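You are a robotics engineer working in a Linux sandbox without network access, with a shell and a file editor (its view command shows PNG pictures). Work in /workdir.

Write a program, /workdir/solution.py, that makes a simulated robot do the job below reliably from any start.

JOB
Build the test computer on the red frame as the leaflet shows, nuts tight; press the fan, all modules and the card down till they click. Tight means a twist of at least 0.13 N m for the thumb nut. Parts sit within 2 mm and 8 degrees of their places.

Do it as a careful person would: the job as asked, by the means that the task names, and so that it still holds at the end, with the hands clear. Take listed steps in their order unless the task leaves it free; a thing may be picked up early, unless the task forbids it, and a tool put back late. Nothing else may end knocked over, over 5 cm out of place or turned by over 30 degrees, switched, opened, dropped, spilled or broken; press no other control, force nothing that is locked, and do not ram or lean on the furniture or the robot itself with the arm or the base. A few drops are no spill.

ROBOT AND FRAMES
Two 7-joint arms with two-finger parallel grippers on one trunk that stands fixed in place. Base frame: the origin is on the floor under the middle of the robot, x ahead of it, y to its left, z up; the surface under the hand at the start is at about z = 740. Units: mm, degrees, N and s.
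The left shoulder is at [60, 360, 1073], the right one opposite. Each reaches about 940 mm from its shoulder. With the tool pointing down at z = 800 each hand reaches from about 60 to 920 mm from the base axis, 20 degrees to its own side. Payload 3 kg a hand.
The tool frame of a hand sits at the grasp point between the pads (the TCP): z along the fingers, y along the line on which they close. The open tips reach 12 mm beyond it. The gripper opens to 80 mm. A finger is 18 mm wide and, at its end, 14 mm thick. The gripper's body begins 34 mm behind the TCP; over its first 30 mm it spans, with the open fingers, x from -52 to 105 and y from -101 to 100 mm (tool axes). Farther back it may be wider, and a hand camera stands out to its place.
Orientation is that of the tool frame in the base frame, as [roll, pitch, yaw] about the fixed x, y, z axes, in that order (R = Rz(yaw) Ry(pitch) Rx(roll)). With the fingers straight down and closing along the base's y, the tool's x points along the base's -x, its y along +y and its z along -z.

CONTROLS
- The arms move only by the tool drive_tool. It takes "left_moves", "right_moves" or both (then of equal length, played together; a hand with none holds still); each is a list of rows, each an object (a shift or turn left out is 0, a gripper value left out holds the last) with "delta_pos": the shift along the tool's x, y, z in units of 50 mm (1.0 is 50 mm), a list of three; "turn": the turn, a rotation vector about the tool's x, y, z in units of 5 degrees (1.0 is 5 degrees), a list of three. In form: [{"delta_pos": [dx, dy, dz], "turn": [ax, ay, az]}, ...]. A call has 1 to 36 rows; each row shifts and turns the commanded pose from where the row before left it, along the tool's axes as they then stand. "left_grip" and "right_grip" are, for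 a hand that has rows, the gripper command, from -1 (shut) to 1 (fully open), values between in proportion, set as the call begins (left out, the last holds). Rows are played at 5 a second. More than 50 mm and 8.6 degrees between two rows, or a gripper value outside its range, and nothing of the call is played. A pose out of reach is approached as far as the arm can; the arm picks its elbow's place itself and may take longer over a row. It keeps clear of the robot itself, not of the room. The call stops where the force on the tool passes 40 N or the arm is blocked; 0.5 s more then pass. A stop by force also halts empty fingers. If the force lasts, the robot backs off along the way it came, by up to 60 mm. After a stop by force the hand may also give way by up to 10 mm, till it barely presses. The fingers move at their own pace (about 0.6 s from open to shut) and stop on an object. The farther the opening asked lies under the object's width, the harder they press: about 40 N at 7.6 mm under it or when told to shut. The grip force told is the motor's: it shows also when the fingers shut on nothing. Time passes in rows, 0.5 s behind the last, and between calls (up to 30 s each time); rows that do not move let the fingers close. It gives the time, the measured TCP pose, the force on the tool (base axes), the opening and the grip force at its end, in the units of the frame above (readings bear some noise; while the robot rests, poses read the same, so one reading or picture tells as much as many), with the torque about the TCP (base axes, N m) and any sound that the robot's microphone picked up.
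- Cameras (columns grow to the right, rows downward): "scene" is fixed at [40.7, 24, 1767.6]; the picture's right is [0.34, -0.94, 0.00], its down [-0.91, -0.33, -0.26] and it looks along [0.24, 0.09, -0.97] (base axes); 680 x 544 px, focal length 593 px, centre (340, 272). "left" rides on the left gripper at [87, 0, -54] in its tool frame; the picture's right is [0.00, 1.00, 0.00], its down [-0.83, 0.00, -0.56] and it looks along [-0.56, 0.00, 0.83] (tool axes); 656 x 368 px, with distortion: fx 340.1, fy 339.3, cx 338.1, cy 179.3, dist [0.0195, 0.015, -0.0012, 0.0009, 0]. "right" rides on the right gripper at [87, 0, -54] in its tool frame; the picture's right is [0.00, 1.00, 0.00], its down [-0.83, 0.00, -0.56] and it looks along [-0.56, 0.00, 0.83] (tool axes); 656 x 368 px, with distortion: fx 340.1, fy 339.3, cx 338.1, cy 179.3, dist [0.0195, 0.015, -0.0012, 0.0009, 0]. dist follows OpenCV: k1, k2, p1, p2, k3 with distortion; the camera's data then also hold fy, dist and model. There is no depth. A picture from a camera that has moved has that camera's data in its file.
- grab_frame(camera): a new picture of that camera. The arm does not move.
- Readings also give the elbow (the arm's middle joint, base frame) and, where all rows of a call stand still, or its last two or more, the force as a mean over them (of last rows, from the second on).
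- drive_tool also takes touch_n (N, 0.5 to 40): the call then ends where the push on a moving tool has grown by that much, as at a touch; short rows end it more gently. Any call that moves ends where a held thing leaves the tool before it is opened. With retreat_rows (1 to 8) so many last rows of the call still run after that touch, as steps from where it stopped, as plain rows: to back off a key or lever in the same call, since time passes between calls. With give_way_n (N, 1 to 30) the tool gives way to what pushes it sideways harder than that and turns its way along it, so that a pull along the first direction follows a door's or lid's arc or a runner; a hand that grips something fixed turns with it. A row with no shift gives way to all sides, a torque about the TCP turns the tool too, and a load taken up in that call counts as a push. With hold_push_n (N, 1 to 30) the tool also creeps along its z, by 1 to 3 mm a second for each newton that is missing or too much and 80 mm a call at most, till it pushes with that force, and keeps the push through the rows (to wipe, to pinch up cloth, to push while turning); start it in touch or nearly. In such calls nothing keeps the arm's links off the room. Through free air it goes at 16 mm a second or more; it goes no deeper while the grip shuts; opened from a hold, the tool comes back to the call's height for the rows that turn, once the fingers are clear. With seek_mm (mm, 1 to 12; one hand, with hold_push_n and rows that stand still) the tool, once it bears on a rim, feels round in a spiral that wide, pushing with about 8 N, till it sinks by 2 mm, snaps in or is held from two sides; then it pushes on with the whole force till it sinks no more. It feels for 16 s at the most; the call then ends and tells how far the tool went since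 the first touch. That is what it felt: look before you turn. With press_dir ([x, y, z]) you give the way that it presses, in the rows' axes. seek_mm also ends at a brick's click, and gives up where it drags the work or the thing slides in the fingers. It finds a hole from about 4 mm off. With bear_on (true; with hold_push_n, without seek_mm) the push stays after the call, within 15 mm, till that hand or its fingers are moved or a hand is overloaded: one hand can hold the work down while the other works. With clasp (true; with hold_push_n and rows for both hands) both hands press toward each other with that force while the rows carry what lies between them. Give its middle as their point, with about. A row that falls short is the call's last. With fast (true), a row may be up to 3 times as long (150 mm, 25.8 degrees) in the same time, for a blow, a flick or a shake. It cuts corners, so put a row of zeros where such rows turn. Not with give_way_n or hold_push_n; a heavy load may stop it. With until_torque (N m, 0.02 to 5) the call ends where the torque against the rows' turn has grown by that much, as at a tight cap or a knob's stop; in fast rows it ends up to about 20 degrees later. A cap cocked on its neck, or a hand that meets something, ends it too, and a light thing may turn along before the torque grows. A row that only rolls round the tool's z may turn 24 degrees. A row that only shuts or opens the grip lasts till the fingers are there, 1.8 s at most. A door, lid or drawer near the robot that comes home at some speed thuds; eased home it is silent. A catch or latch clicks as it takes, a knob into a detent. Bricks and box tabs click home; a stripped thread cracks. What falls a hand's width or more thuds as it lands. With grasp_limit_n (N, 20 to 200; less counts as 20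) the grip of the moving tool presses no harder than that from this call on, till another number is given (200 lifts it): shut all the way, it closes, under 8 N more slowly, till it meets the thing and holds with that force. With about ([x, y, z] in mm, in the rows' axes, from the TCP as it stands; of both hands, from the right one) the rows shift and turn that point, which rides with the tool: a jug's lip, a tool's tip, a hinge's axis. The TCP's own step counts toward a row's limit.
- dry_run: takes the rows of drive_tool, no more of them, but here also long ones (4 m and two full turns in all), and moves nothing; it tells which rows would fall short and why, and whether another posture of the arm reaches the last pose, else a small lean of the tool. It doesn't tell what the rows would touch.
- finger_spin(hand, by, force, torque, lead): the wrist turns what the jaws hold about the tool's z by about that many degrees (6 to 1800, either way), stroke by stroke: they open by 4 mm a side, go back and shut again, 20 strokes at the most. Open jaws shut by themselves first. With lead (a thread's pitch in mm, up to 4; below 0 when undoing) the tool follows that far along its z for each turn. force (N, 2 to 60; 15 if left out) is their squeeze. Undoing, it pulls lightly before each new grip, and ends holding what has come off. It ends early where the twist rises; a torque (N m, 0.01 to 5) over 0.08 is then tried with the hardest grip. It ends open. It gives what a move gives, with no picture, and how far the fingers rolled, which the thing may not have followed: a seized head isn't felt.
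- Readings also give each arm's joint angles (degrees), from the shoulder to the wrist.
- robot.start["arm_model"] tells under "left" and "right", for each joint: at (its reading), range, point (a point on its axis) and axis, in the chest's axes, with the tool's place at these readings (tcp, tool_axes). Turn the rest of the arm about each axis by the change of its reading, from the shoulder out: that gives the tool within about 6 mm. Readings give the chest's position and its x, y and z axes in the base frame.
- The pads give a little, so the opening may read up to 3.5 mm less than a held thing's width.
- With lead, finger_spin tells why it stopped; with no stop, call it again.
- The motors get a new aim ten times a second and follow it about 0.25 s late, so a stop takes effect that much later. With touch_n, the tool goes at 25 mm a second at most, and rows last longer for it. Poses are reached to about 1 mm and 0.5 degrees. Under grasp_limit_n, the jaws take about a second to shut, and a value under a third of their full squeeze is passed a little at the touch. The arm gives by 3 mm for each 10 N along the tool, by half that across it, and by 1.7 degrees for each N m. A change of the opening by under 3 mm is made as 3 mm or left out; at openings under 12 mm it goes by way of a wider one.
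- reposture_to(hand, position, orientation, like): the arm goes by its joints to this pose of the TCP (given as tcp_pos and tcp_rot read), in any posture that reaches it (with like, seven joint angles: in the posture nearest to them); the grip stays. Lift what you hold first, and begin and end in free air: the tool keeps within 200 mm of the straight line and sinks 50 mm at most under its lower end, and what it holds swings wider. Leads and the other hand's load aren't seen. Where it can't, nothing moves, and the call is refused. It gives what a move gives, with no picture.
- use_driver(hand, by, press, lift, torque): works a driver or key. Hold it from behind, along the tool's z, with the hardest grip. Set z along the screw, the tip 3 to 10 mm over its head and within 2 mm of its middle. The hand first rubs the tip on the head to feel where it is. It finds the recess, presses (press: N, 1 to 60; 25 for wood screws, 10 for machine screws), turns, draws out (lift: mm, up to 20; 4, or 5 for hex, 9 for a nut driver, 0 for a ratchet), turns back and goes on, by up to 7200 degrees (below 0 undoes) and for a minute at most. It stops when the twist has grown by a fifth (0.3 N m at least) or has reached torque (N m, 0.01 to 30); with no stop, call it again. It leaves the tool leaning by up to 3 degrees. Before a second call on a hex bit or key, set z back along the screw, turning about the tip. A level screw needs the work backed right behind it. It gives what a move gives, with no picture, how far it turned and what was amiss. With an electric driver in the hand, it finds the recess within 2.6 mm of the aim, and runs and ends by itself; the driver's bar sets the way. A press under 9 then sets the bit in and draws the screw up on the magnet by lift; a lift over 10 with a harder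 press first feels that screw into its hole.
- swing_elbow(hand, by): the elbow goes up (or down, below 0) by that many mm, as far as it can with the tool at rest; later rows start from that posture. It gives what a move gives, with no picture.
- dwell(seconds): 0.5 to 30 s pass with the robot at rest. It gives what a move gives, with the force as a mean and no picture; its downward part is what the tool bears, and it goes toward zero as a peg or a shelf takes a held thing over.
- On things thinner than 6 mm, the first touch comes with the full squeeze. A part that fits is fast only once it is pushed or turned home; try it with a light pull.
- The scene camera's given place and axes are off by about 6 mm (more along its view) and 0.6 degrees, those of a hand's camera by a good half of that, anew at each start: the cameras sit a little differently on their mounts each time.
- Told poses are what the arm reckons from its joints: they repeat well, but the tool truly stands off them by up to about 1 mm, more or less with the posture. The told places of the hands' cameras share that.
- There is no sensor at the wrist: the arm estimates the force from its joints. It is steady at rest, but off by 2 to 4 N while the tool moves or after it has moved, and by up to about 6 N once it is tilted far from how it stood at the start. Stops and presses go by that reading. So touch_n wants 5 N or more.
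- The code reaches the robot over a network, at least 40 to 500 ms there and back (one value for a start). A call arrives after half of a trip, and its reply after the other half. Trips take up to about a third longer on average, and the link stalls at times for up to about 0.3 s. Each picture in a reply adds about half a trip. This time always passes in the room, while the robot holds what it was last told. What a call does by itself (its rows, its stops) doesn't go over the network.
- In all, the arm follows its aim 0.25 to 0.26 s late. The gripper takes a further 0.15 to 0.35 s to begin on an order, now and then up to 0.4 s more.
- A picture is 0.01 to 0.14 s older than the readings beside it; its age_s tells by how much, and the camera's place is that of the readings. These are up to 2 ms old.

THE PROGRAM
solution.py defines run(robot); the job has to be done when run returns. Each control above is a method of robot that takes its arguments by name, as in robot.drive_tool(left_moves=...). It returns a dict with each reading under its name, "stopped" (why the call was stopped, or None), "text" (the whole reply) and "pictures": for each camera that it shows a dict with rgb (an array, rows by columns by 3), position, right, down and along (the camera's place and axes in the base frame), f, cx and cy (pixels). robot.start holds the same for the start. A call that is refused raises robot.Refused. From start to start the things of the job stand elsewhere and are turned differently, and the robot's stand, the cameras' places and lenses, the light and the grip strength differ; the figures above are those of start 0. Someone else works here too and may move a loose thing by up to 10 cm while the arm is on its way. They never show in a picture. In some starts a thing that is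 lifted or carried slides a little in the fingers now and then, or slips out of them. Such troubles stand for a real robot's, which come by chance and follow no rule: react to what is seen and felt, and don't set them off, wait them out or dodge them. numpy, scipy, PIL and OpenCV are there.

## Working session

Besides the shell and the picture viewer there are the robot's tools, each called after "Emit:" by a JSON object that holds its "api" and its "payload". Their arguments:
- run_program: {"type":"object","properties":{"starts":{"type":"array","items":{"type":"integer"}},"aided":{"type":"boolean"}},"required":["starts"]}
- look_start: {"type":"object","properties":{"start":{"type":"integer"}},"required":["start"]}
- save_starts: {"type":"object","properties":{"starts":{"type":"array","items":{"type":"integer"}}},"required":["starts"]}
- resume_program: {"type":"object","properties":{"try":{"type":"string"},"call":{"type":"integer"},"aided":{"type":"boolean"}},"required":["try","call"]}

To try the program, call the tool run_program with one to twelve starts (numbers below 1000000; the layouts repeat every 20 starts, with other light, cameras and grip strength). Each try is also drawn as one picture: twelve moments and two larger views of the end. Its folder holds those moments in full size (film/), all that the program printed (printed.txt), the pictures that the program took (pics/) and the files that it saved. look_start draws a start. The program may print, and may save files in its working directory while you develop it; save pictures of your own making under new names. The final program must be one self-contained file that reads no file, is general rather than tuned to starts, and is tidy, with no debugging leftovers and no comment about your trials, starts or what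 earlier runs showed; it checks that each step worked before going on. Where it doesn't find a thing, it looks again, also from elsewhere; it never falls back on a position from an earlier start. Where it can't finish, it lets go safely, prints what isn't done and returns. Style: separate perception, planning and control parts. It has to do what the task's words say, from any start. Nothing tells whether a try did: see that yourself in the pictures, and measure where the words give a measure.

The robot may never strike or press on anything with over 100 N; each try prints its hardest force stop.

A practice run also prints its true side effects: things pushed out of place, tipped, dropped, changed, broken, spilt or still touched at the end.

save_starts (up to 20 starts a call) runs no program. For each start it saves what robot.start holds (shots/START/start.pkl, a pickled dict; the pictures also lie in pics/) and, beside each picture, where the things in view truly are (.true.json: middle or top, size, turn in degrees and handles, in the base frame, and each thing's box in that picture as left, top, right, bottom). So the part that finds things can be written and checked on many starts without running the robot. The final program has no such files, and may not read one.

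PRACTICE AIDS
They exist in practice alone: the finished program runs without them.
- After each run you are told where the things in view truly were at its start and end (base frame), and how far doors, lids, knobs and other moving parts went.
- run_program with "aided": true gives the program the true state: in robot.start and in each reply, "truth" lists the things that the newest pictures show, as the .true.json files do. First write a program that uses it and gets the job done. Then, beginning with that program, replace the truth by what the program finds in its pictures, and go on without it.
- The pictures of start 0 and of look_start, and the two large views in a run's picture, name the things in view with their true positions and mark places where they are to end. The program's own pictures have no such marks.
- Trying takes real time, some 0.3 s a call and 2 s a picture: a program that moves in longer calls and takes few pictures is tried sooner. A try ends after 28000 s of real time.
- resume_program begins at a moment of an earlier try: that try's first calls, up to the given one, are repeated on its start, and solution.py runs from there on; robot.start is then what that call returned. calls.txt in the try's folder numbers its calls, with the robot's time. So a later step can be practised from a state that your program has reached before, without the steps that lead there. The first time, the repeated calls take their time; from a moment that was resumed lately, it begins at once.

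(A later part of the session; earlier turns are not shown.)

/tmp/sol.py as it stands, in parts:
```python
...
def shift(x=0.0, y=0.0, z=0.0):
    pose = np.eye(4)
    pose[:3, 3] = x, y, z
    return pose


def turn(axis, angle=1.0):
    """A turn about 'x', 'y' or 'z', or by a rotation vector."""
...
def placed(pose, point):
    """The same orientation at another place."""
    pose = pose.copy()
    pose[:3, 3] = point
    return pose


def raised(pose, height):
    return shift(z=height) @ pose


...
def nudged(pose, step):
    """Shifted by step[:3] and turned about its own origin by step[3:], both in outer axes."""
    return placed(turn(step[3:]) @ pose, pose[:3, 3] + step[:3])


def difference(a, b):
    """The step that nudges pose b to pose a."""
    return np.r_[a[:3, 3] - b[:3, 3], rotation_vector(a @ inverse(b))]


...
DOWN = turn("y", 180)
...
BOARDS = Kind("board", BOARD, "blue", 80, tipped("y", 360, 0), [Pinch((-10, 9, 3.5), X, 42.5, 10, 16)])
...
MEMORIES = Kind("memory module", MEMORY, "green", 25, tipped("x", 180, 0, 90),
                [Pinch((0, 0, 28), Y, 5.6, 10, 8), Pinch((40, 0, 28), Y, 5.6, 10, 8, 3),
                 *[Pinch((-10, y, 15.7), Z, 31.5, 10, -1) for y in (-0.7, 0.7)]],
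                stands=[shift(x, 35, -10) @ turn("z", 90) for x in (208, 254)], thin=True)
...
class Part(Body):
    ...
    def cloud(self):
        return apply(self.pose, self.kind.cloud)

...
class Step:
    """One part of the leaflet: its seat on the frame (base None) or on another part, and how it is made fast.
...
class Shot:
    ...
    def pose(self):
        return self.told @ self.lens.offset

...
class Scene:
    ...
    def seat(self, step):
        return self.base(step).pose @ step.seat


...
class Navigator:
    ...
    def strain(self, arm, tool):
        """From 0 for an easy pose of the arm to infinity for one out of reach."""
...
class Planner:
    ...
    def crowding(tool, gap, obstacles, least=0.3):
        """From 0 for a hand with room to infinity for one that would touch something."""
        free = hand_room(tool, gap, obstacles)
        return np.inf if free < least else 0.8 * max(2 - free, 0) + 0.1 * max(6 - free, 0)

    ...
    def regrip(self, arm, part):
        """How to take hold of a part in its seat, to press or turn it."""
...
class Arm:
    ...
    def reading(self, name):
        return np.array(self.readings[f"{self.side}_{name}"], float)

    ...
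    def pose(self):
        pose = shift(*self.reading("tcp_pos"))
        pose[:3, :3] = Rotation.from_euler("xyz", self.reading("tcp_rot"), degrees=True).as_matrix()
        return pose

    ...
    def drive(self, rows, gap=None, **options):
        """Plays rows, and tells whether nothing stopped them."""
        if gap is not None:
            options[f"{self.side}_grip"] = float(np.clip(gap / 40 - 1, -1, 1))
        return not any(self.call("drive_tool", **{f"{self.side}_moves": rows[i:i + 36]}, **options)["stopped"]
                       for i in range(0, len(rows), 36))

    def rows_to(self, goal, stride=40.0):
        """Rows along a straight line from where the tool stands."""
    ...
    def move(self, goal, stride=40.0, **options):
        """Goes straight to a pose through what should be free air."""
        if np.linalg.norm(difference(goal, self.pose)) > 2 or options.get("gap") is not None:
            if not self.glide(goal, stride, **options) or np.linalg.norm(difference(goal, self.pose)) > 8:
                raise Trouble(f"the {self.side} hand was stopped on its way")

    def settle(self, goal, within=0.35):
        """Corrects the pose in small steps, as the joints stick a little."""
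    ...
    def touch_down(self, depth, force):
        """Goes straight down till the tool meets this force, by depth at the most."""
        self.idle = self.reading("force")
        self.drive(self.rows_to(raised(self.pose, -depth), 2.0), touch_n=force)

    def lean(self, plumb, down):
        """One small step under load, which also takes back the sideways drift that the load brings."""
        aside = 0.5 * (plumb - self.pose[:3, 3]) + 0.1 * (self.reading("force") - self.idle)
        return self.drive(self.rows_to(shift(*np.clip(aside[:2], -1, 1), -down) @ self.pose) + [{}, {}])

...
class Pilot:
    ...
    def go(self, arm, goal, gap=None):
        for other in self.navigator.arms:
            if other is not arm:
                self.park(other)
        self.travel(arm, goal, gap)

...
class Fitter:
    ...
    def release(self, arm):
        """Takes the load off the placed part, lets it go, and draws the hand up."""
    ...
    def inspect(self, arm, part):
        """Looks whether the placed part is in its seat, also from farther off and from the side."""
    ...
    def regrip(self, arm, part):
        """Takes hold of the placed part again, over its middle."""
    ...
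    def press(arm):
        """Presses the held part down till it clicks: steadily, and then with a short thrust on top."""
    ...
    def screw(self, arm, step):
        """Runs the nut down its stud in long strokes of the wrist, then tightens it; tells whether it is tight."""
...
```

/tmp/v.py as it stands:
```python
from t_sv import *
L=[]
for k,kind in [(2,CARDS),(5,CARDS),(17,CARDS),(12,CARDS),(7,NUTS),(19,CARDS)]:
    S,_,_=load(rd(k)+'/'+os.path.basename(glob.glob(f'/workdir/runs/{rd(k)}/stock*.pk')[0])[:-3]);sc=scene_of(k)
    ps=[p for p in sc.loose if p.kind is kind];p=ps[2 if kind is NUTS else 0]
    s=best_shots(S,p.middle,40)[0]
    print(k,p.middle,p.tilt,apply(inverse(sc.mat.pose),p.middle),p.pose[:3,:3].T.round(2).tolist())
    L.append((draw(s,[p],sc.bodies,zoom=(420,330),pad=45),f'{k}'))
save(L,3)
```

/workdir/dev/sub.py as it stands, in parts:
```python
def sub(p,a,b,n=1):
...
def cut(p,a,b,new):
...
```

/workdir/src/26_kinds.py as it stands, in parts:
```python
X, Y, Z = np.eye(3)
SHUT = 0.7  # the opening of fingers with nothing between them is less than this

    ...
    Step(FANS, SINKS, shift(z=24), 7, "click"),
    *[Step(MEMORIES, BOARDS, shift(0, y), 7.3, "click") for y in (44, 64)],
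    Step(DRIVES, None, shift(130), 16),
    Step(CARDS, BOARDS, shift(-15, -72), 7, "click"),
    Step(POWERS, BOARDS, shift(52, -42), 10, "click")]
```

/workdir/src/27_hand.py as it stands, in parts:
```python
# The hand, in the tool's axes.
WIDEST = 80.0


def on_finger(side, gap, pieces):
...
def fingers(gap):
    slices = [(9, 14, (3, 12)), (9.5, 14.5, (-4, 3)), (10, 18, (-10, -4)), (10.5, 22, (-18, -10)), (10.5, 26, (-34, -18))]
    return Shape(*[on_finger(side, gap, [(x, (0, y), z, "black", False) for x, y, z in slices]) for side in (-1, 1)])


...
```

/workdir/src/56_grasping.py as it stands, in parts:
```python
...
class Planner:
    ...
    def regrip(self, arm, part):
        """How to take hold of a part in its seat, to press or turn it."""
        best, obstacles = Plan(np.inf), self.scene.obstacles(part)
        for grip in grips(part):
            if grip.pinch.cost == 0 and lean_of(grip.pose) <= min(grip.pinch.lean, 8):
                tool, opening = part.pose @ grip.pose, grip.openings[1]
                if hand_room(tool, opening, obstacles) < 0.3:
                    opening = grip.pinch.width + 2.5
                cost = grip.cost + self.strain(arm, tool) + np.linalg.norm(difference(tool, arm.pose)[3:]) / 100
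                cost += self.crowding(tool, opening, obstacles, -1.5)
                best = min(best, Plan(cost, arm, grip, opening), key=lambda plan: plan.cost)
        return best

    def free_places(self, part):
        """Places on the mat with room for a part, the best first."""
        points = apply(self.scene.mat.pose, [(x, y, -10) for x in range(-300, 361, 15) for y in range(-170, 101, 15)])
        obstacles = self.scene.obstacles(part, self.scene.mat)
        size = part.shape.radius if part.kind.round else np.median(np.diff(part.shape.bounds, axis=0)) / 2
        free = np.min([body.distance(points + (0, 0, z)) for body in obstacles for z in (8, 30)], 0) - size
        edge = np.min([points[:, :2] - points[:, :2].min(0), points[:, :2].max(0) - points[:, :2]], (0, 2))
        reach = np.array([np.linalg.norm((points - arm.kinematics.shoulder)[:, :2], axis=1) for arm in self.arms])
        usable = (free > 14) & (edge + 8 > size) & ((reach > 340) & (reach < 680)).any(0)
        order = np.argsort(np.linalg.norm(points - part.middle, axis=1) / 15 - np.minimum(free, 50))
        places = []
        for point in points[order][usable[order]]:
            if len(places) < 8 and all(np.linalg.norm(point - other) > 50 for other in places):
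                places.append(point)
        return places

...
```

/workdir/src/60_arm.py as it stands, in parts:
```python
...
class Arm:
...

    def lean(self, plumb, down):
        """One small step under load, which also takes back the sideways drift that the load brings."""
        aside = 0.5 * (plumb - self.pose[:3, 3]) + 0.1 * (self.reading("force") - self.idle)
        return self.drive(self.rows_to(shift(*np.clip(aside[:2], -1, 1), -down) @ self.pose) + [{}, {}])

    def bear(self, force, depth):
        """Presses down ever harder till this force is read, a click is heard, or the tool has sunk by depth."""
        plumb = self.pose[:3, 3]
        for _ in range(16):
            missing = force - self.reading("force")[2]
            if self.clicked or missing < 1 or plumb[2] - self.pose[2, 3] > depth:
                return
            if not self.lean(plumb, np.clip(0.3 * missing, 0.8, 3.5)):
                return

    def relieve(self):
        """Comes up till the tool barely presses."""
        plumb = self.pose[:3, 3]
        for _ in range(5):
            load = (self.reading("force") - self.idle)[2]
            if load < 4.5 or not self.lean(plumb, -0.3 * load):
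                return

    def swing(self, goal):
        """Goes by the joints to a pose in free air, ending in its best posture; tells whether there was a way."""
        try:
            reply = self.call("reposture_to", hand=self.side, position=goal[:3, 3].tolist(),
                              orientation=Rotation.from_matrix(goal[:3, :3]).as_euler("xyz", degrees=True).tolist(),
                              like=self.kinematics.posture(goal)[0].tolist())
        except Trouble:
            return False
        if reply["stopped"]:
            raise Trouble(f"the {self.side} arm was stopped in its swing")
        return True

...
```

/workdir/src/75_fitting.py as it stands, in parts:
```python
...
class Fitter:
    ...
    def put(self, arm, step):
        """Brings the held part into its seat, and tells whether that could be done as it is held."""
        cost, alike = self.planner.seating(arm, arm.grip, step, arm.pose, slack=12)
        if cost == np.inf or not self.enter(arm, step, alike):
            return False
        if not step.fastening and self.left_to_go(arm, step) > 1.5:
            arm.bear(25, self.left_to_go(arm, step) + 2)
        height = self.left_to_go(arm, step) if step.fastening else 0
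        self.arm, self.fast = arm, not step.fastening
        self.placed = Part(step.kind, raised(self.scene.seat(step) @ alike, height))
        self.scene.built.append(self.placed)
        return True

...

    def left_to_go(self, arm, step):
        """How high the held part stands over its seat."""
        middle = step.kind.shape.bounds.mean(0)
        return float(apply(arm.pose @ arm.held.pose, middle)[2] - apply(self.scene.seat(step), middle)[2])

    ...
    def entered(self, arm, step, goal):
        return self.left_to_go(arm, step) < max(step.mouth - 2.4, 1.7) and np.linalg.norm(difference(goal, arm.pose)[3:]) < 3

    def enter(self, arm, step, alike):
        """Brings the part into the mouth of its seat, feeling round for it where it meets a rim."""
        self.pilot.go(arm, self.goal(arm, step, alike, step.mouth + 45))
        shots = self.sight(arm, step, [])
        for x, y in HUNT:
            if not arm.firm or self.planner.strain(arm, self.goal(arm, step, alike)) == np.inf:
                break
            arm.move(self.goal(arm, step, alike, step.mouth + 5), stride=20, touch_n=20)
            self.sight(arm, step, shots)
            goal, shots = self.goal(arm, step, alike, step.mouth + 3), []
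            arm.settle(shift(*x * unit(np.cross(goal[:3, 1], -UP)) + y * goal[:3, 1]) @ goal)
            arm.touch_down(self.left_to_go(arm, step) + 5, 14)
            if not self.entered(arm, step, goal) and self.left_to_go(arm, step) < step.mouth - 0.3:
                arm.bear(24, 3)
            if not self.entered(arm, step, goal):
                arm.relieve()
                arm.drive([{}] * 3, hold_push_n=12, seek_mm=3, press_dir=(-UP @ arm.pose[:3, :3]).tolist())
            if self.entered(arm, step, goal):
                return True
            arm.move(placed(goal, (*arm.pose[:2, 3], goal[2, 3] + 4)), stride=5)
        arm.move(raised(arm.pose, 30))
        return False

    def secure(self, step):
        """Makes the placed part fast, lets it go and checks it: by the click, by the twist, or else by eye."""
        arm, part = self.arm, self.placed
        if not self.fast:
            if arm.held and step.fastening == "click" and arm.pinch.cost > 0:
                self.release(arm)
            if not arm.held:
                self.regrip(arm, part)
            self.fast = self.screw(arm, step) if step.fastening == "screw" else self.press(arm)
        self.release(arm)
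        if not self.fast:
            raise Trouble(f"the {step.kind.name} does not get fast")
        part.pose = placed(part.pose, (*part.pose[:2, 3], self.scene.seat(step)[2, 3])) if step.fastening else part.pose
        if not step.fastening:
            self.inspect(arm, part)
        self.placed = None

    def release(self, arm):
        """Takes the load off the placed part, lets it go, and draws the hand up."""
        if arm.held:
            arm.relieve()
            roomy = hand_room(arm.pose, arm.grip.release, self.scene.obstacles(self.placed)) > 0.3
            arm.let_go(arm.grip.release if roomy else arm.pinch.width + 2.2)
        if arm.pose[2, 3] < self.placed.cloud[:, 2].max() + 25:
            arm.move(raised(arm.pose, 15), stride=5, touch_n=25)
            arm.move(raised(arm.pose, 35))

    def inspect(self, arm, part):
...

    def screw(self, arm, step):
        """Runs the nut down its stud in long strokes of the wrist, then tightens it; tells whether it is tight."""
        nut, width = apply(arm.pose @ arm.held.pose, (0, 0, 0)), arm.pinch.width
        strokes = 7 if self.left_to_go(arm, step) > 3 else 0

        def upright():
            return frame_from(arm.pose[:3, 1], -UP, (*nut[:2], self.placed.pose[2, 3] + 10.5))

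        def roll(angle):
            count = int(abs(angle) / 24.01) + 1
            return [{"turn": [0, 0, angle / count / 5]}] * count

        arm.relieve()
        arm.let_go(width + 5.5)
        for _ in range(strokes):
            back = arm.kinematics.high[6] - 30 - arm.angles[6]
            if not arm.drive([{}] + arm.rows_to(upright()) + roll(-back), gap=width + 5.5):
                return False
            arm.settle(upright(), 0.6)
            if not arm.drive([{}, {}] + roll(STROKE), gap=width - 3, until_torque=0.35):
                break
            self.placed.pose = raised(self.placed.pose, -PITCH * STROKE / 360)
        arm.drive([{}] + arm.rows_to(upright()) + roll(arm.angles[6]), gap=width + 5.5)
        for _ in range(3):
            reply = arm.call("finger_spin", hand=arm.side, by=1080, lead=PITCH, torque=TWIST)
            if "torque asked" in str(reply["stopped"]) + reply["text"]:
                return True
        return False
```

```bash
cd /workdir; for s in 133 126 122; do echo "#### $s"; awk '/=== step 16/,/=== step 17/' runs/031_start$s/log.txt | grep -vE "stock" | cut -c1-170 | head -48; done
```

```text
#### 133
 470  722  === step 16 card real 1311
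 470  722   take card [ 389.8 -274.5  774.4] t0 right cost 0.3 lean 0 open 14  
 473  729   reloc card 0.76 [ 0.3  1.  -0.1  0.1  1.7 -0. ] t1 
 475  731   reloc card 0.69 [ 0.3  0.2 -0.2 -0.1 -0.2 -0.3] t1 
 480  737   closed gap 0.8 [-0.4  0.2 -0.1] F [-4.4  2.   0.1]
 485  744   held 0.56 [ 0.  -0.   0.   0.  -0.2  0. ] [ 5.3 -0.  50.9]
 485  744   base board 0.72 [-0.1  0.3  0.1  0. ] total [0.2 0.6 0.7 0.3]
 487  747   held 0.50 [ 0.1  0.1  0.   0.  -0.2  0.1] [ 5.4  0.1 50.9]
 487  747   base board 0.63 [ 0.   0.  -0.1  0. ] total [0.2 0.7 0.6 0.3]
 496  758   ! drive_tool ['heard: snap']
 496  758   touch_down 1 left 10.8 (0.0 1.3|0.1 -0.1 -0.13)  -> left 6.1 (0.8 2.8|0.8 -0.1 -0.13) F[-2.1 -0.2 -0.1] gap 0.5
 497  776   ! drive_tool ['the right tool went since the first touch: [-3.1, -1.1, -0.4]']
 497  776   after seek False left 5.6 (-0.4 1.0|-0.7 -1.4 0.38) F[-0.7 -0.1  9.2] gap 0.5
 500  778   held 0.43 [18.7 -0.  -6.2 -0.  23.4 -0.1] [24.1  0.1 44.7]
 500  778   base board 0.17 [0.7 0.9 0.3 0.1] total [0.9 1.6 0.9 0.4]
 500  778   TROUBLE Astray the computer is not where it was
 501  778   held 0.44 [ 0.  0. -0. -0. -0. -0.] [24.1  0.1 44.7]
 510  798   held 0.56 [ 0.2 -0.1  0.  -0.1 -0.3  0. ] [24.3 -0.  44.8]
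 517  808   take card [ 391.9 -272.5  773.7] t0 left cost 1.8 lean 0 open 14  
 521  818   reloc card 0.16 [-0.9 -1.6  0.7  0.3  0.3  1.7] t0 
 523  820   reloc card 0.06 [-1.   0.3 -0.9  0.1 -0.5 -0.8] t0 
 523  820   TROUBLE Lost the card is not where it was seen
 543  874   take card [ 396.5 -263.9  779.9] t3 right cost 3.5 lean 6 open 14  
 547  883   reloc card 0.73 [-5.4  3.  11.4  4.7  3.9  0.7] t6 
 547  883   take card [ 392.8 -263.1  791.1] t6 right cost 1.1 lean 0 open 14  
 549  884   reloc card 0.67 [-0.3 -6.7  4.7 -3.3 -0.1 -0.2] t3 
 551  887   reloc card 0.61 [ 0.  -0.1  0.1 -0.3 -0.  -0. ] t3 
 553  890   closed gap 0.8 [-0.1 -0.  -0. ] F [-1.8  1.7  0. ]
 558  896   held 0.41 [-7.1  0.1 -1.4  0.  -7.1 -0. ] [-8.2  0.1 51.4]
 558  896   base board 0.09 [-0.9  0.8  0.1 -0.1] total [-0.6  1.4 -0.7  0.4]
 558  896   TROUBLE Astray the computer is not where it was
 559  896   held 0.55 [-0.1  0.  -0.  -0.1  0.3 -0.1] [-8.4  0.1 51.4]
 562  906   ! reposture_to ['heard: pop, thud, thud, thud, thud']
 567  915   held 0.57 [ 0.1 -0.   0.   0.  -0.2 -0.1] [-8.3  0.1 51.4]
 567  915   base board 0.03 [ 1.1 -2.4 -0.2  0.5] total [ 1.3 -1.1 -1.2  1.1]
 567  915   TROUBLE Astray the computer is not where it was
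 568  915   held 0.57 [ 0.1 -0.   0.   0.  -0.2 -0. ] [-8.2  0.  51.4]
 576  933   held 0.56 [ 0.  -0.   0.   0.  -0.1  0. ] [-8.2  0.  51.4]
 576  933   base board 0.03 [-0.4 -2.1 -0.1 -0.5] total [-0.4 -0.6 -0.9  0. ]
 576  933   TROUBLE Astray the computer is not where it was
 577  933   held 0.56 [ 0.  -0.   0.   0.  -0.1  0. ] [-8.1  0.  51.4]
 585  952   held 0.54 [ 0.  -0.   0.   0.  -0.1  0. ] [-8.1 -0.  51.4]
 585  952   base board 0.03 [ 1.3 -1.9  0.   0.8] total [ 1.5 -0.8 -1.2  1.3]
 585  952   TROUBLE Astray the computer is not where it was
 586  952   held 0.55 [ 0. -0.  0.  0. -0.  0.] [-8.1 -0.  51.4]
 594  970   held 0.56 [ 0.  -0.   0.   0.  -0.1  0. ] [-8.  -0.  51.4]
 594  970   base board 0.03 [-0.2 -1.9  0.  -0.1] total [ 0.  -0.8 -0.6  0.4]
 594  970   TROUBLE Astray the computer is not where it was
#### 126
 470  715  === step 16 card real 1277
 470  715   take card [ 469.4 -311.5  753.7] t90 right cost 10.9 lean 5 open 33  handover
 473  722   reloc card 0.71 [-0.4 -0.1 -1.3 -0.6 -2.  -0.3] t88 
 475  725   reloc card 0.54 [-0.   0.1  0.   0.1  0.1  0. ] t88 
 477  728   closed gap 18.8 [-0.2 -0.2 -0.4] F [-1.2  0.9  0. ]
 481  735   held 0.57 [-0.1  0.1 -0.5 -0.6  0.4  0.2] [45.  32.1 12.5]
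 492  753   closed gap 1.0 [-0.  -0.3  0.2] F [ 2.9  0.6 -1.8]
 499  765   held 0.62 [-0.4 -0.1 -0.1 -0.1 -0.4 -0.1] [27.8 -0.1 50.8]
 499  765   base board 0.76 [-0.4  0.7 -0.2  0.2] total [-0.5  1.1  0.4  0.5]
 501  769   held 0.70 [-0.  -0.  -0.   0.  -0.  -0.1] [27.8 -0.1 50.8]
 501  769   base board 0.72 [ 0.  -0.1 -0.  -0. ] total [-0.4  1.1  0.3  0.4]
 503  773   touch_down 1 left 10.3 (-0.3 0.2|0.1 0.1 -0.19)  -> left 6.9 (0.7 -0.4|0.3 0.2 -0.19) F[0.8 2.1 1.8] gap 1.0
 504  790   ! drive_tool ['the left tool went since the first touch: [-1.3, -3.6, -3.1]']
 504  790   after seek True left 3.9 (-0.3 -3.4|0.6 -0.4 -0.80) F[3.5 3.  4.5] gap 1.0
 509  796   base board 0.63 [ 0.6 -0.2 -0.1 -0.1] total [0.2 0.9 0.2 0.4]
 509  796   sits True 0.59 [-0.5 -0.   1.2] t0.8 
 513  803   closed gap 1.0 [-0.1  0.4 -0.1] F [ 1.1  1.2 -0.8]
 518  810   ! drive_tool ['heard: snap']
 518  810   bear 5 left -1.1 (1.0 -0.8|-0.3 -0.5 -0.09) F[-0.6  5.4 25.6] gap 1.0
 520  812   relieve 2 left -1.0 (-0.2 0.3|-0.3 -0.4 -0.09) F[ 2.8 -0.1  3.3] gap 1.0
 524  816   base board 0.61 [ 0.   0.8  0.5 -0.2] total [0.2 1.7 0.7 0.2]
 524  816   sits True 0.75 [-0.2 -0.1  0.7] t0.3 
 524  816  === step 17 power module real 1517
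#### 122
 337  509  === step 16 card real 823
 337  509   take card [ 274.2 -263.6  750.7] t70 right cost 24.4 lean 18 open 33 rest 
 341  523   reloc card 0.73 [-0.8 -0.3  1.3 -1.6  2.2 -0.5] t72 
 343  525   reloc card 0.56 [ 0.   0.  -0.3 -0.1 -0.3  0.1] t72 
 349  532   closed gap 0.0 [ 8.4 -0.9 24.2] F [-0.8 -0.4 -0.2]
 349  532   TROUBLE Lost the fingers missed the card
 355  539   take card [ 273.7 -263.8  750.9] t72 right cost 27.9 lean 42 open 29 rest 
 358  552   reloc card 0.67 [ 0.7  0.7 -0.5  1.2  1.4 -0.8] t73 
 360  555   reloc card 0.52 [ 0.1 -0.1 -0.5 -0.4 -1.  -0. ] t72 
 365  560   closed gap 15.0 [ 0.3 -0.5  0.4] F [-2.2  0.6 -1.5]
 370  567   held 0.48 [ 0.1  0.1 -0.3 -0.4  0.2  0.3] [-31.4  40.1  -3.8]
 373  572   take card [ 335.5 -102.2  754.8] t89 right cost 10.6 lean 0 open 33  handover
 377  579   reloc card 0.69 [-0.7 -0.5 -1.3 -2.6 -5.6  0.2] t89 
 379  581   reloc card 0.57 [ 0.   0.1 -0.2  0.   0.2  0.1] t89 
 381  584   closed gap 18.7 [ 0.4 -0.3 -0.2] F [-1.9  0.4  0.7]
 385  590   held 0.55 [-0.   0.  -0.1 -0.5  0.2  0.2] [45.1 32.  13.5]
 393  603   closed gap 0.9 [ 0.  -0.1  0.3] F [-1.3 -0.8 -0.3]
 400  616   held 0.57 [0.  0.  0.  0.  0.2 0. ] [28.2  0.  51.1]
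 400  616   base board 0.73 [-0.8  0.6 -0.   0.1] total [-0.7  0.1 -0.1  0. ]
 402  620   held 0.61 [ 0.2  0.   0.  -0.   0.2 -0. ] [28.3  0.  51.1]
 402  620   base board 0.68 [ 0.1 -0.1 -0.1 -0. ] total [-0.7  0.  -0.2 -0. ]
 405  624   touch_down 1 left 10.4 (0.0 -0.2|0.1 -0.2 -0.10)  -> left 4.8 (0.1 0.1|0.1 -0.3 0.40) F[ 0.3 -0.6  0. ] gap 0.9
 409  629   bear 4 left 0.4 (0.8 -1.5|-0.0 -0.4 0.40) F[-1.5 -3.9 14.1] gap 0.9
 411  631   relieve 2 left 0.5 (-0.0 -1.3|-0.2 -0.3 0.40) F[-0.7 -1.9  4.4] gap 0.9
 416  636   base board 0.64 [0.1 0.9 0.3 0. ] total [-0.6  1.   0.1 -0. ]
 416  636   sits True 0.44 [-0.2 -0.6  0.2] t1.0 
 422  646   closed gap 0.9 [ 0.1  0.1 -0.1] F [-1.1 -1.2  0.5]
 425  649   ! drive_tool ['heard: snap']
 425  649   bear 3 left -0.4 (1.1 -1.2|-0.4 -0.3 -0.11) F[-2.4  1.  24.5] gap 0.9
 427  651   relieve 2 left -0.1 (-0.2 -0.3|-0.4 -0.2 -0.11) F[ 0.6 -2.5  3.8] gap 0.9
 431  655   base board 0.62 [-0.2  0.  -0.3  0. ] total [-0.8  1.  -0.2  0. ]
 431  655   sits True 0.70 [-0.1 -0.3  0.8] t0.6 
 431  655  === step 17 power module real 1023
```

```bash
cd /workdir; for f in runs/02[5-8]*/log.txt runs/031*/log.txt; do awk -v f=$f '/=== step/{k=$6" "$7} /touch_down/{ $1="";$2=""; print substr(f,6,12), k, $0} /after seek/{$1="";$2=""; print substr(f,6,12), k, "     ",$0}' $f; done | sed 's/touch_down 1//; s/ real//' | awk '{print}' | cut -c1-150 | grep -v "^028" | sort -k2,2 -s | awk '{gsub(/\|[^)]*\)/,")"); print}' | cut -c1-100 | head -120
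```

```text
031_start122 board    left 11.5 (-0.1 -0.2) -> left 0.6 (0.7 0.1) F[-3.4 0.5 12.2] gap 41.8
031_start126 board    left 11.0 (0.2 0.3) -> left 0.3 (-0.2 0.1) F[-3.1 4.5 9.2] gap 41.8
031_start133 board    left 11.9 (-0.3 -0.1) -> left 0.7 (0.1 -0.1) F[-0.8 0. -3.9] gap 41.6
031_start122 card    left 10.4 (0.0 -0.2) -> left 4.8 (0.1 0.1) F[ 0.3 -0.6 0. ] gap 0.9
031_start126 card    left 10.3 (-0.3 0.2) -> left 6.9 (0.7 -0.4) F[0.8 2.1 1.8] gap 1.0
031_start126 card         after seek True left 3.9 (-0.3 -3.4) F[3.5 3. 4.5] gap 1.0
031_start133 card    left 10.8 (0.0 1.3) -> left 6.1 (0.8 2.8) F[-2.1 -0.2 -0.1] gap 0.5
031_start133 card         after seek False left 5.6 (-0.4 1.0) F[-0.7 -0.1 9.2] gap 0.5
031_start122 clock cell    left 10.3 (-0.1 0.4) -> left 0.3 (0.1 -0.5) F[-1.4 0.2 12.2] gap 2.0
031_start126 clock cell    left 10.7 (0.4 -0.0) -> left -0.2 (0.8 0.5) F[-2.2 -0.1 1. ] gap 2.0
031_start133 clock cell    left 10.3 (0.4 -0.1) -> left -0.2 (0.1 0.3) F[-2.7 -0.9 9.5] gap 1.9
031_start122 drive    left 19.2 (-0.4 -0.1) -> left 0.9 (0.1 -0.0) F[-1.7 -0.7 1.2] gap 7.0
031_start126 drive    left 19.0 (0.5 -0.1) -> left 1.0 (0.5 0.3) F[-3. -3.4 11.5] gap 7.0
031_start133 drive    left 19.0 (0.2 0.1) -> left 1.1 (-0.2 0.3) F[-1.7 1.6 0.3] gap 6.2
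031_start122 fan    left 10.2 (-0.2 -0.0) -> left 0.0 (1.0 0.8) F[-3.1 -1. 11.4] gap 49.3
031_start126 fan    left 9.7 (-0.1 -0.4) -> left -0.1 (0.8 1.0) F[-2.6 -0.3 9.1] gap 49.1
031_start133 fan    left 9.9 (0.2 -0.1) -> left 0.2 (0.7 0.5) F[-2. 0.4 9.9] gap 48.9
031_start122 heat sink    left 12.3 (0.1 0.1) -> left -0.5 (0.7 -0.4) F[-4.5 1.1 9.8] gap 49.3
031_start126 heat sink    left 12.5 (-0.2 -0.4) -> left -0.1 (0.2 0.3) F[-1.9 -1.1 7.8] gap 49.3
031_start133 heat sink    left 12.4 (0.1 0.2) -> left -0.4 (0.8 0.4) F[ 2.4 1. -0.2] gap 48.9
031_start122 memory module    left 10.4 (-0.4 0.1) -> left 5.5 (0.4 0.3) F[-0.7 0.7 -1. ] gap 4.6
031_start122 memory module    left 10.2 (0.2 -0.1) -> left 2.4 (0.4 0.4) F[-2.9 -2.3 1.4] gap 4.6
031_start126 memory module    left 10.0 (-0.1 0.2) -> left 4.7 (0.5 0.4) F[-0.9 0.7 1.1] gap 4.8
031_start126 memory module    left 10.5 (0.3 0.0) -> left 5.0 (1.0 0.9) F[-0.1 1.1 -0.1] gap 4.8
031_start133 memory module    left 10.4 (-0.1 0.3) -> left 5.8 (0.7 0.2) F[-0.2 0.6 -1.4] gap 4.6
031_start133 memory module    left 10.3 (-0.1 0.1) -> left 5.5 (0.7 0.6) F[-2.5 1.3 -1.2] gap 4.6
031_start122 power module    left 12.9 (-0.1 -0.3) -> left 4.2 (0.1 0.4) F[-1.5 0.4 -2.4] gap 9.2
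031_start126 power module    left 13.0 (0.3 -0.2) -> left 6.4 (0.4 -0.0) F[ 0. -0.2 -3. ] gap 9.4
031_start122 processor    left 7.3 (-0.3 0.0) -> left 0.1 (0.4 0.6) F[-1.5 0.5 1.3] gap 36.3
031_start126 processor    left 6.6 (-0.1 -0.2) -> left 0.0 (-0.4 -0.1) F[ 2.4 1. -0.6] gap 36.2
031_start133 processor    left 6.7 (-0.0 0.1) -> left -0.7 (0.7 -0.5) F[-1.6 2.1 6.1] gap 36.2
031_start122 spacer    left 23.3 (-0.1 -0.3) -> left -0.0 (0.6 0.1) F[-4.4 2.3 11.8] gap 11.0
031_start122 spacer    left 23.0 (-0.3 0.3) -> left 0.4 (0.5 0.1) F[-4.5 2. 13. ] gap 10.3
031_start122 spacer    left 23.2 (-0.0 -0.0) -> left 18.8 (-0.0 0.9) F[-1.3 -0.8 0.4] gap 10.3
031_start122 spacer    left 22.6 (0.2 0.2) -> left -0.1 (0.9 0.0) F[-0.7 1.7 11.4] gap 10.3
031_start126 spacer    left 23.0 (0.3 0.2) -> left 0.4 (1.2 -0.3) F[-3.5 1.1 10.8] gap 10.6
031_start126 spacer    left 22.7 (-0.3 0.2) -> left 19.8 (-0.1 0.2) F[0.8 2. 1.7] gap 11.0
031_start126 spacer         after seek True left 0.2 (-0.2 0.4) F[1.4 0.7 0.7] gap 11.0
031_start126 spacer    left 22.8 (-0.5 0.0) -> left 0.8 (-0.0 0.2) F[1.5 0.9 0.6] gap 10.7
031_start126 spacer    left 22.5 (0.3 0.4) -> left 0.4 (0.3 -0.1) F[-1.4 4.6 12. ] gap 10.6
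031_start132 spacer    left 23.0 (0.3 0.1) -> left -0.0 (-0.2 0.5) F[-2.9 -0.5 12.1] gap 10.8
031_start132 spacer    left 22.8 (0.4 0.0) -> left 19.2 (-0.4 0.0) F[0. 0.7 0.3] gap 11.0
031_start132 spacer    left 22.9 (-0.1 -0.3) -> left 0.4 (0.3 -0.5) F[0. 0.2 0.1] gap 10.6
031_start133 spacer    left 23.2 (-0.0 0.1) -> left 0.2 (0.5 -0.7) F[-0.3 1.8 -3. ] gap 10.8
031_start133 spacer    left 23.0 (-0.3 0.2) -> left 0.6 (0.3 -0.4) F[ 1.2 -0.2 7.4] gap 10.3
031_start133 spacer    left 23.1 (0.3 -0.2) -> left 0.4 (0.8 -1.1) F[ 0. 1.6 -1.7] gap 10.5
031_start133 spacer    left 23.0 (-0.2 0.2) -> left 0.4 (0.5 0.1) F[-0.4 1.2 -0.6] gap 10.5
```

```bash
cd /workdir; cat dev/sub.py; cat src/10_geometry.py | sed -n 1,98p | grep -A8 -E "^def (nudged|difference|placed|raised|backed|frame_from|lean_of)"; cat src/55_planning.py; grep -vE "reloc| base | held " runs/031_start132/log.txt | sed -n '/=== step 3/,$p' | cut -c1-150 | head -20
```

```text
def sub(p,a,b,n=1):
    p=p if p.startswith('/') else __import__('glob').glob('/workdir/src/'+p+'*')[0] if p[0].isdigit() else '/workdir/'+p
    s=open(p).read();assert a in s,(p,a);open(p,'w').write(s.replace(a,b) if n==0 else s.replace(a,b,n))
def cut(p,a,b,new):
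    p=p if p.startswith('/') else __import__('glob').glob('/workdir/src/'+p+'*')[0] if p[0].isdigit() else '/workdir/'+p
    s=open(p).read();i=s.index(a);j=s.index(b,i) if b else len(s);open(p,'w').write(s[:i]+new+s[j:])
def placed(pose, point):
    """The same orientation at another place."""
    pose = pose.copy()
    pose[:3, 3] = point
    return pose


def raised(pose, height):
    return shift(z=height) @ pose


def backed(tool, distance):
    """A tool pose drawn back along its fingers."""
    return tool @ shift(z=-distance)


def inverse(pose):
    return placed(placed(pose, 0).T, -pose[:3, :3].T @ pose[:3, 3])


--
def nudged(pose, step):
    """Shifted by step[:3] and turned about its own origin by step[3:], both in outer axes."""
    return placed(turn(step[3:]) @ pose, pose[:3, 3] + step[:3])


def difference(a, b):
    """The step that nudges pose b to pose a."""
    return np.r_[a[:3, 3] - b[:3, 3], rotation_vector(a @ inverse(b))]


def poses_between(a, b, count):
    """Poses along the straight way from a to b, both included."""
    step = difference(b, a)
    return [nudged(a, step * i / count) for i in range(count + 1)]
--
def frame_from(y_axis, z_axis, point):
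    """A pose with this z axis, and its y axis as near to y_axis as can be."""
    z = unit(z_axis)
    x = unit(np.cross(y_axis, z))
    pose = shift(*point)
    pose[:3, :3] = np.c_[x, np.cross(z, x), z]
    return pose


# ----------------------------------------------------------------------------
# Planning, second part: room for the hand, and ways through the air
# ----------------------------------------------------------------------------

CARRYING_HEIGHT = FRAME_TOP + 110  # of the lowest point of the hand and its load
HOVER = 50.0


def room(points, obstacles, enough=16.0):
    """The least distance from the points to the obstacles, or enough if there is more."""
    middle = points.mean(0)
    reach = np.sqrt(((points - middle) ** 2).sum(1).max())
    for body in obstacles:
        low, high = body.shape.bounds + [[-enough], [enough]]
        inward = inverse(body.pose)
        if np.linalg.norm(np.clip(apply(inward, middle), low, high) - apply(inward, middle)) < reach:
            local = apply(inward, points)
            for axis in (2, 1, 0):
                local = local[(local[:, axis] > low[axis]) & (local[:, axis] < high[axis])]
            if len(local):
                enough = min(enough, body.shape.distance(local).min())
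    return enough


def hand_room(tool, gap, obstacles):
    """The room that a hand has, with twice as much asked for the palm as for the fingers."""
    return min(room(apply(tool, finger_cloud(round(gap))), obstacles), room(apply(tool, PALM_CLOUD), obstacles) / 2)


def hand_bodies(tool, gap):
    return [Body(PALM, tool), Body(fingers(round(gap)), tool)]


def lean_of(tool):
    return angle_between(tool[:3, 2], -UP)


class Navigator:
    """Knows where the arms can go."""

    def __init__(self, scene, arms):
        self.scene, self.arms, self.strains = scene, arms, {}
        self.columns = [Body(COLUMN, shift(*arm.kinematics.shoulder)) for arm in arms]

    def cramped(self, arm, tool):
        """Whether the hand would come too near an arm's column, or the wrist too near the other shoulder."""
        wrist = backed(tool, 200)[:3, 3]
        return (any(np.linalg.norm(wrist - other.kinematics.shoulder) < 250 for other in self.arms if other is not arm)
                or room(apply(tool, PALM_CLOUD), self.columns, 1) < 0)

    def strain(self, arm, tool):
        """From 0 for an easy pose of the arm to infinity for one out of reach."""
        key = arm.side, np.round(tool, 2).tobytes()
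        if key not in self.strains:
            ease = arm.kinematics.posture(tool)[1]
            far = max(np.linalg.norm((tool[:3, 3] - arm.kinematics.shoulder)[:2]) - 620, 0) / 120
            across = max(max(340 - np.linalg.norm((tool[:3, 3] - other.kinematics.shoulder)[:2]), 0) / 12
                         for other in self.arms if other is not arm)
            cost = max(16 - ease, 0) * 0.25 + far + across
            self.strains[key] = np.inf if ease < 5 or self.cramped(arm, tool) else cost
        return self.strains[key]

    def viewpoint(self, arm, target, distance, pitch=34, yaw=0):
        """A tool pose from which the hand's camera looks at a target, as near to that pitch and yaw as can be."""
        changes = itertools.product(range(-40, 41, 10), range(-180, 180, 15))
        for lean, twist in sorted(changes, key=lambda change: 2 * abs(change[0]) + abs(change[1])):
            tool = turn("z", yaw + twist) @ turn("y", pitch + lean) @ DOWN
            camera = tool @ arm.mount
            tool = placed(tool, target - camera[:3, 2] * distance - camera[:3, 3])
            if self.strain(arm, tool) < 3 and room(self.load(arm, tool), self.scene.obstacles()) > 15:
                return tool
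        return None

    @staticmethod
    def load(arm, tool):
        """Points of the hand and of what it holds."""
        clouds = [finger_cloud(round(arm.gap)), PALM_CLOUD] + ([arm.held.cloud] if arm.held else [])
        return apply(tool, np.concatenate(clouds))

    def free(self, arm, tools, least):
        obstacles = self.scene.obstacles()
        obstacles += [body for other in self.arms if other is not arm for body in hand_bodies(other.pose, other.gap)]
        return all(room(self.load(arm, tool), obstacles) > least for tool in tools)

    def clear(self, arm, start, goal):
        """Whether the straight way between two poses is free."""
        return self.free(arm, poses_between(start, goal, int(np.linalg.norm(difference(goal, start)) / 20) + 1)[1:], 6)

    def straight(self, arm, goal):
        """Whether a pose is near enough to be gone to in a straight line."""
        angles = arm.kinematics.posture(goal)[0]
        return angles is not None and np.abs(angles - arm.angles).max() < 30 and self.clear(arm, arm.pose, goal)

    def perch(self, arm, tool):
        """A pose at the carrying height, from which the way down to this one is straight and free."""
        height = max(CARRYING_HEIGHT - self.load(arm, tool)[:, 2].min(), 0)
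        ways = [unit((tool[:3, 3] - other.kinematics.shoulder) * (1, 1, 0)) for other in self.arms]
        for out, way in itertools.product((0, 25, -25, 50, -50, 80, -80), ways):
            perch = shift(*out * way + height * UP) @ tool
            if self.strain(arm, perch) < np.inf and (out == 0 or self.clear(arm, tool, perch)):
                return perch
        return raised(tool, height)

    def routes(self, arm, goal):
        """Lists of poses by which the arm's joints can swing it to a goal, the shortest first."""
        shoulder = arm.kinematics.shoulder
        stations = [shift(*shoulder) @ turn("z", bearing(point - shoulder)) @ shift(430, 0, -50) @ DOWN
                    for point in (goal[:3, 3], arm.pose[:3, 3])]
        for route in ([goal], [stations[0], goal], [stations[1], goal], [*stations[::-1], goal]):
            angles = [arm.angles] + [arm.kinematics.posture(tool)[0] for tool in route]
            if all(entry is not None for entry in angles) and self.free(arm, [
                    arm.kinematics.tool_at(between) for first, second in zip(angles, angles[1:])
                    for between in np.linspace(first, second, 16)[1:-1]], 15):
                yield route
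 102  172  === step 3 spacer real 218
 110  183   stock - [] + spacer(632,-120 t89 s54) n 18
 110  183   TROUBLE Trouble no spacer is in sight and within reach
 116  196   stock - [] +  n 18
 116  196   TROUBLE Trouble no spacer is in sight and within reach
 122  208   stock - [] +  n 18
 122  208   TROUBLE Trouble no spacer is in sight and within reach
 128  220   stock - [] +  n 18
 128  220   TROUBLE Trouble no spacer is in sight and within reach
 134  233   stock - [] +  n 18
 134  233   TROUBLE Trouble no spacer is in sight and within reach
 140  245   stock - [] +  n 18
 140  245   TROUBLE Trouble no spacer is in sight and within reach
 146  257   stock - [] +  n 18
 146  257   TROUBLE Trouble no spacer is in sight and within reach
 152  269   stock - [] +  n 18
 152  269   TROUBLE Trouble no spacer is in sight and within reach
 158  282   stock - [] +  n 18
 158  282   TROUBLE Trouble no spacer is in sight and within reach
 164  294   stock - [] +  n 18
```

```bash
cd /workdir; cat > dev/e.py <<'EOF'
from sub import *
sub('26','Step(MEMORIES, BOARDS, shift(0, y), 7.3, "click")','Step(MEMORIES, BOARDS, shift(0, y, 1.2), 6.1, "click")')
sub('26','shift(-15, -72), 7, "click"','shift(-15, -72, 0.7), 6.3, "click"')
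sub('26','shift(52, -42), 10, "click"','shift(52, -42, 1.8), 8.2, "click"')
sub('26','SHUT = 0.7 ','SHUT = 0.4 ')
cut('60','    def lean(self','    def swing','''    def lean(self, plumb, down):
        """One small step under load, which also takes back the drift and the tilt that the load brings."""
        error, force = 0.7 * difference(plumb, self.pose), (self.reading("force") - self.idle)[:2]
        aside = np.clip(error[:2] + 0.12 * (force - np.clip(force, -2, 2)), -1, 1)
        return self.drive(self.rows_to(nudged(self.pose, np.r_[aside, -down, error[3:]])) + [{}, {}])

    def bear(self, force, limit):
        """Presses down ever harder toward a pose, till this force is read, a click is heard, or the tool is there."""
        for _ in range(16):
            missing = force - self.reading("force")[2]
            if self.clicked or missing < 1 or self.pose[2, 3] < limit[2, 3]:
                return
            if not self.lean(limit, np.clip(0.3 * missing, 0.8, 3.5)):
                return

    def relieve(self):
        """Comes up till the tool barely presses."""
        plumb = self.pose
        for _ in range(5):
            load = (self.reading("force") - self.idle)[2]
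            if load < 4.5 or not self.lean(plumb, -0.3 * load):
                return

''')
sub('75','''        if not step.fastening and self.left_to_go(arm, step) > 1.5:
            arm.bear(25, self.left_to_go(arm, step) + 2)
        height = self.left_to_go(arm, step) if step.fastening else 0
        self.arm, self.fast = arm, not step.fastening
''','''        if step.fastening != "screw" and self.left_to_go(arm, step) > 1.5:
            arm.bear(20 if step.fastening else 25, self.plumb(arm, step, alike))
        height = self.left_to_go(arm, step) if step.fastening == "screw" else 0
        self.arm, self.fast = arm, arm.clicked or not step.fastening
''')
sub('75','''    def left_to_go(self''','''    def plumb(self, arm, step, alike):
        """A pose straight under the hand, a little deeper than the seat."""
        goal = self.goal(arm, step, alike, -2)
        return placed(goal, (*arm.pose[:2, 3], goal[2, 3]))

    def left_to_go(self''')
sub('75','''        return self.left_to_go(arm, step) < max(step.mouth - 2.4, 1.7) and np.linalg.norm(difference(goal, arm.pose)[3:]) < 3
''','''        deep = self.left_to_go(arm, step) < max(step.mouth - 2.4, 1.7)
        return arm.clicked or deep and np.linalg.norm(difference(goal, arm.pose)[3:]) < 3
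''')
sub('75','arm.bear(24, 3)','arm.bear(24, placed(goal, (*goal[:2, 3], arm.pose[2, 3] - 3)))')
cut('75','        if not self.fast:\n            if arm.held and step','        self.release(arm)\n        if not self.fast:','''        if not self.fast:
            self.fast = self.screw(arm, step) if step.fastening == "screw" else self.press(arm, part)
''')
sub('75','''        if arm.held:
            arm.relieve()
            roomy''','''        if arm.pose[2, 3] < self.placed.cloud[:, 2].max() + 25:
            arm.relieve()
        if arm.held:
            roomy''')
cut('75','    @staticmethod\n    def press','    def screw','''    def press(self, arm, part):
        """Presses a part with the shut fingertips till it clicks: steadily, and then with a short thrust on top."""
        self.release(arm)
        goal = self.planner.pressing(arm, part)
        self.pilot.go(arm, raised(goal, 25), 0)
        arm.move(raised(goal, 10))
        arm.settle(raised(goal, 8), 0.7)
        arm.touch_down(14, 14)
        for thrust in (4, 7, 10):
            arm.bear(37, raised(goal, -6))
            if not arm.clicked and arm.reading("force")[2] > 30:
                arm.drive(arm.rows_to(raised(arm.pose, -thrust)) + [{}])
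            if arm.clicked:
                return True
        self.release(arm)
        self.inspect(arm, part)
        return False

''')
sub('75','''        nut, width = apply''','''        if not arm.held:
            self.regrip(arm, self.placed)
        nut, width = apply''')
sub('56','''    def free_places(self''','''    def pressing(self, arm, part):
        """The best pose for shut fingertips that lie across the top of a part in its seat."""
        obstacles, top = self.scene.obstacles(part), part.pose @ shift(z=part.shape.bounds[1, 2] + TIPS)
        return min((top @ turn("z", yaw) @ DOWN for yaw in (90, -90, 60, -60, 120, -120)),
                   key=lambda tool: self.strain(arm, tool) + self.crowding(tool, 0, obstacles, -1)
                   + np.linalg.norm(difference(tool, arm.pose)[3:]) / 200)

    def free_places(self''')
sub('56','to press or turn it','to turn it')
sub('27','WIDEST = 80.0\n','WIDEST = 80.0\nTIPS = 12.0  # how far the fingertips reach beyond the TCP\n')
sub('27','(9, 14, (3, 12))','(9, 14, (3, TIPS))')
EOF
dev/py dev/e.py; cat dev/py; cat dev/tools.py | head -40; cat dev/v.py; cat dev/t_plan.py | head -30
```

```text
#!/bin/bash
PYTHONPATH=/workdir/dev:$PYTHONPATH exec python3 "$@"
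import sys,os,subprocess,glob,pickle,json,time
sys.path.insert(0,'/workdir/dev')
subprocess.run(['/workdir/dev/build.sh','/tmp/sol.py']);sys.path.insert(0,'/tmp')
from sol import *
import sol
from geo import load_pic
from mont import mont
np.set_printoptions(precision=2,suppress=True,linewidth=170)
def draw(shot,bodies,others=(),zoom=3,pad=15,reach=2,box_=None):
    T=[Trace(shot,b,list(others)+list(bodies)+shot.riders) for b in bodies]
    px=np.concatenate([shot.project(apply(t.body.pose,t.local)) for t in T]) if T else np.zeros((0,2))
    if box_ is None:
        if len(px): lo=np.maximum(px.min(0)-pad,0).astype(int);hi=np.minimum(px.max(0)+pad,shot.size).astype(int)
        else: lo,hi=np.zeros(2,int),shot.size
    else: lo,hi=np.array(box_[:2]),np.array(box_[2:])
    if isinstance(zoom,tuple): zoom=min(zoom[0]/(hi-lo)[0],zoom[1]/(hi-lo)[1])
    im=(np.clip(shot.raw*shot.lens.balance,0,1)**0.75*255).astype('uint8')[lo[1]:hi[1],lo[0]:hi[0]]
    im=cv2.resize(im,None,fx=zoom,fy=zoom,interpolation=cv2.INTER_CUBIC)
    for t in T:
        if not len(t.local): continue
        t.search(reach);e=t.errors()[0];p=(shot.project(apply(t.body.pose,t.local))-lo+0.5)*zoom-0.5
        for q,ee,w,wo in zip(p,e,t.weight,t.worth):
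            good=abs(ee)<1 and w>0.3*wo
            cv2.circle(im,(int(round(q[0])),int(round(q[1]))),1,(0,255,0) if good else (255,0,255),-1 if wo>0.5 else 1)
    return im
def ba_shots(pk,keys=None):
    C=pickle.load(open(pk,'rb'));out={};L=Lens()
    for k,c in C.items():
        out[k]=Shot(dict(rgb=c.rgb,position=c.p,down=c.R[1],along=c.R[2],f=c.K[0,0],fy=c.K[1,1],cx=c.K[0,2],cy=c.K[1,2],dist=c.dist),L)
        out[k].riders=[Body(Shape(box((-200,200),(23.5,60),(90,91),'hole',False)),out[k].pose)]
    return out
def refine(body,shots,others=(),rounds=3,reach=3,names=None,sig=1.0):
    """fits every face of every solid; prints the results"""
    S=body.shape;n=len(S.low);lo0,hi0=S.low.copy(),S.high.copy()
    for it in range(rounds):
        T=[Trace(s,body,list(others)+s.riders) for s in shots];[t.search(reach if it<rounds-1 else 2) for t in T]
        A=[];E=[];W=[]
        for t in T:
            if not len(t.local): continue
            e,g,P=t.errors();g=g@body.pose[:3,:3];i=t.source[:,0].astype(int);f=t.source[:,1:4]
from t_sv import *
def setup(k,upto):
    sc=scene_of(k);st=pickle.load(open(f'/workdir/runs/{rd(k)}/start.pkl','rb'));arms=[A(s,st) for s in ('right','left')];pl=Planner(Navigator(sc,arms))
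    for step in STEPS[:upto]:
        ps=[p for p in sc.loose if p.kind is step.kind]
        if ps: sc.loose.remove(ps[0])
        sc.built.append(Part(step.kind,sc.seat(step)))
    return sc,arms,pl
def who(tool,gap,obs,names):
    return min((round(float(hand_room(tool,gap,[o])),1),names(o)) for o in obs)
if __name__=='__main__':
  for k,i in [(2,16),(5,16),(17,16),(12,16),(12,10),(7,7)]:
    sc,arms,pl=setup(k,i);step=STEPS[i];p=[p for p in sc.loose if p.kind is step.kind][0];print('==',k,step.kind.name,p.middle,p.tilt)
    nm=lambda o:next((n for n in ('mat','leaflet','frame','holders') if getattr(sc,n) is o),None) or o.kind.name
    G=grips(p);print(len(G))
    for g in G[:7]:
        t=p.pose@g.pose;print('  c%.1f'%g.cost,g.pinch.pose[:3,3],'lean %d'%lean_of(t),who(t,g.pinch.width,sc.obstacles(p),nm),'self %.1f'%hand_room(t,g.openings[1],[p]),['%.1f %.1f'%(pl.strain(a,t),pl.taking(a,p,g)[0]) for a in arms])
    ok=[(round(pl.taking(a,p,g)[0],1),a.side[0],int(lean_of(p.pose@g.pose))) for g in G for a in arms];print(sorted(ok)[:5])
from tools import *
class A:
    def __init__(s,side,st):
        chest=frame_from(*st["chest axes"][1:],st["chest position"]);s.side=side;s.kinematics=Kinematics(st["arm_model"][side],chest);s.parked=False;s.held=None;s.pose=placed(DOWN,(400,0,1000));s.gap=80
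def scene_of(k):
    f=f'/tmp/scene{k}.pkl';names={v.name:v for v in KIT}
    if not os.path.exists(f):
        S,F,T=survey(k);F.pose[2,3]=758;sc=Scene();sc.lay_out(F);V=TopView(S,sc)
        for kind,n in KIT.items(): sc.loose+=find_parts(kind,n,S,V,sc)[:n]
        pickle.dump((F.pose,[(p.kind.name,p.pose) for p in sc.loose]),open(f,'wb'))
    F,P=pickle.load(open(f,'rb'));sc=Scene();sc.lay_out(Body(FRAME,F));sc.loose=[Part(names[n],p) for n,p in P];return sc
def job(k):
    sc=scene_of(k);st=pickle.load(open(f'/workdir/shots/{k}/start.pkl','rb'));arms=[A(s,st) for s in ('left','right')];pl=Planner(Navigator(sc,arms));out=[];t0=time.time()
    for step in STEPS:
        ps=[p for p in sc.loose if p.kind is step.kind];s='-'
        if ps:
            p=ps[0];s=''
            for _ in range(4):
                t1=time.time();P=pl.plan(p,step)
                if P.cost==np.inf: s+='FAIL';break
                s+='%s%d'%(P.arm.side[0].upper(),P.cost)+('^%d'%lean_of(p.pose@P.grip.pose) if lean_of(p.pose@P.grip.pose)>10 else '')+('(%ds)'%(time.time()-t1) if time.time()-t1>5 else '')
                if P.meeting is not None: s+='H x%d'%P.second.grip.pinch.pose[0,3]
                if P.rest is None: break
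                t=Part(p.kind,P.rest);s+='>t%d>'%t.tilt;p.pose=settled(t,sc)
            sc.loose.remove(p)
        sc.built.append(Part(step.kind,sc.seat(step)));out.append(step.kind.name.split()[-1][:3]+':'+s if step.kind not in (SPACERS,NUTS) else s)
    return f'{k} {time.time()-t0:.0f}s '+' '.join(out)
if __name__=='__main__':
    from multiprocessing import Pool
    cv2.setNumThreads(1)
```

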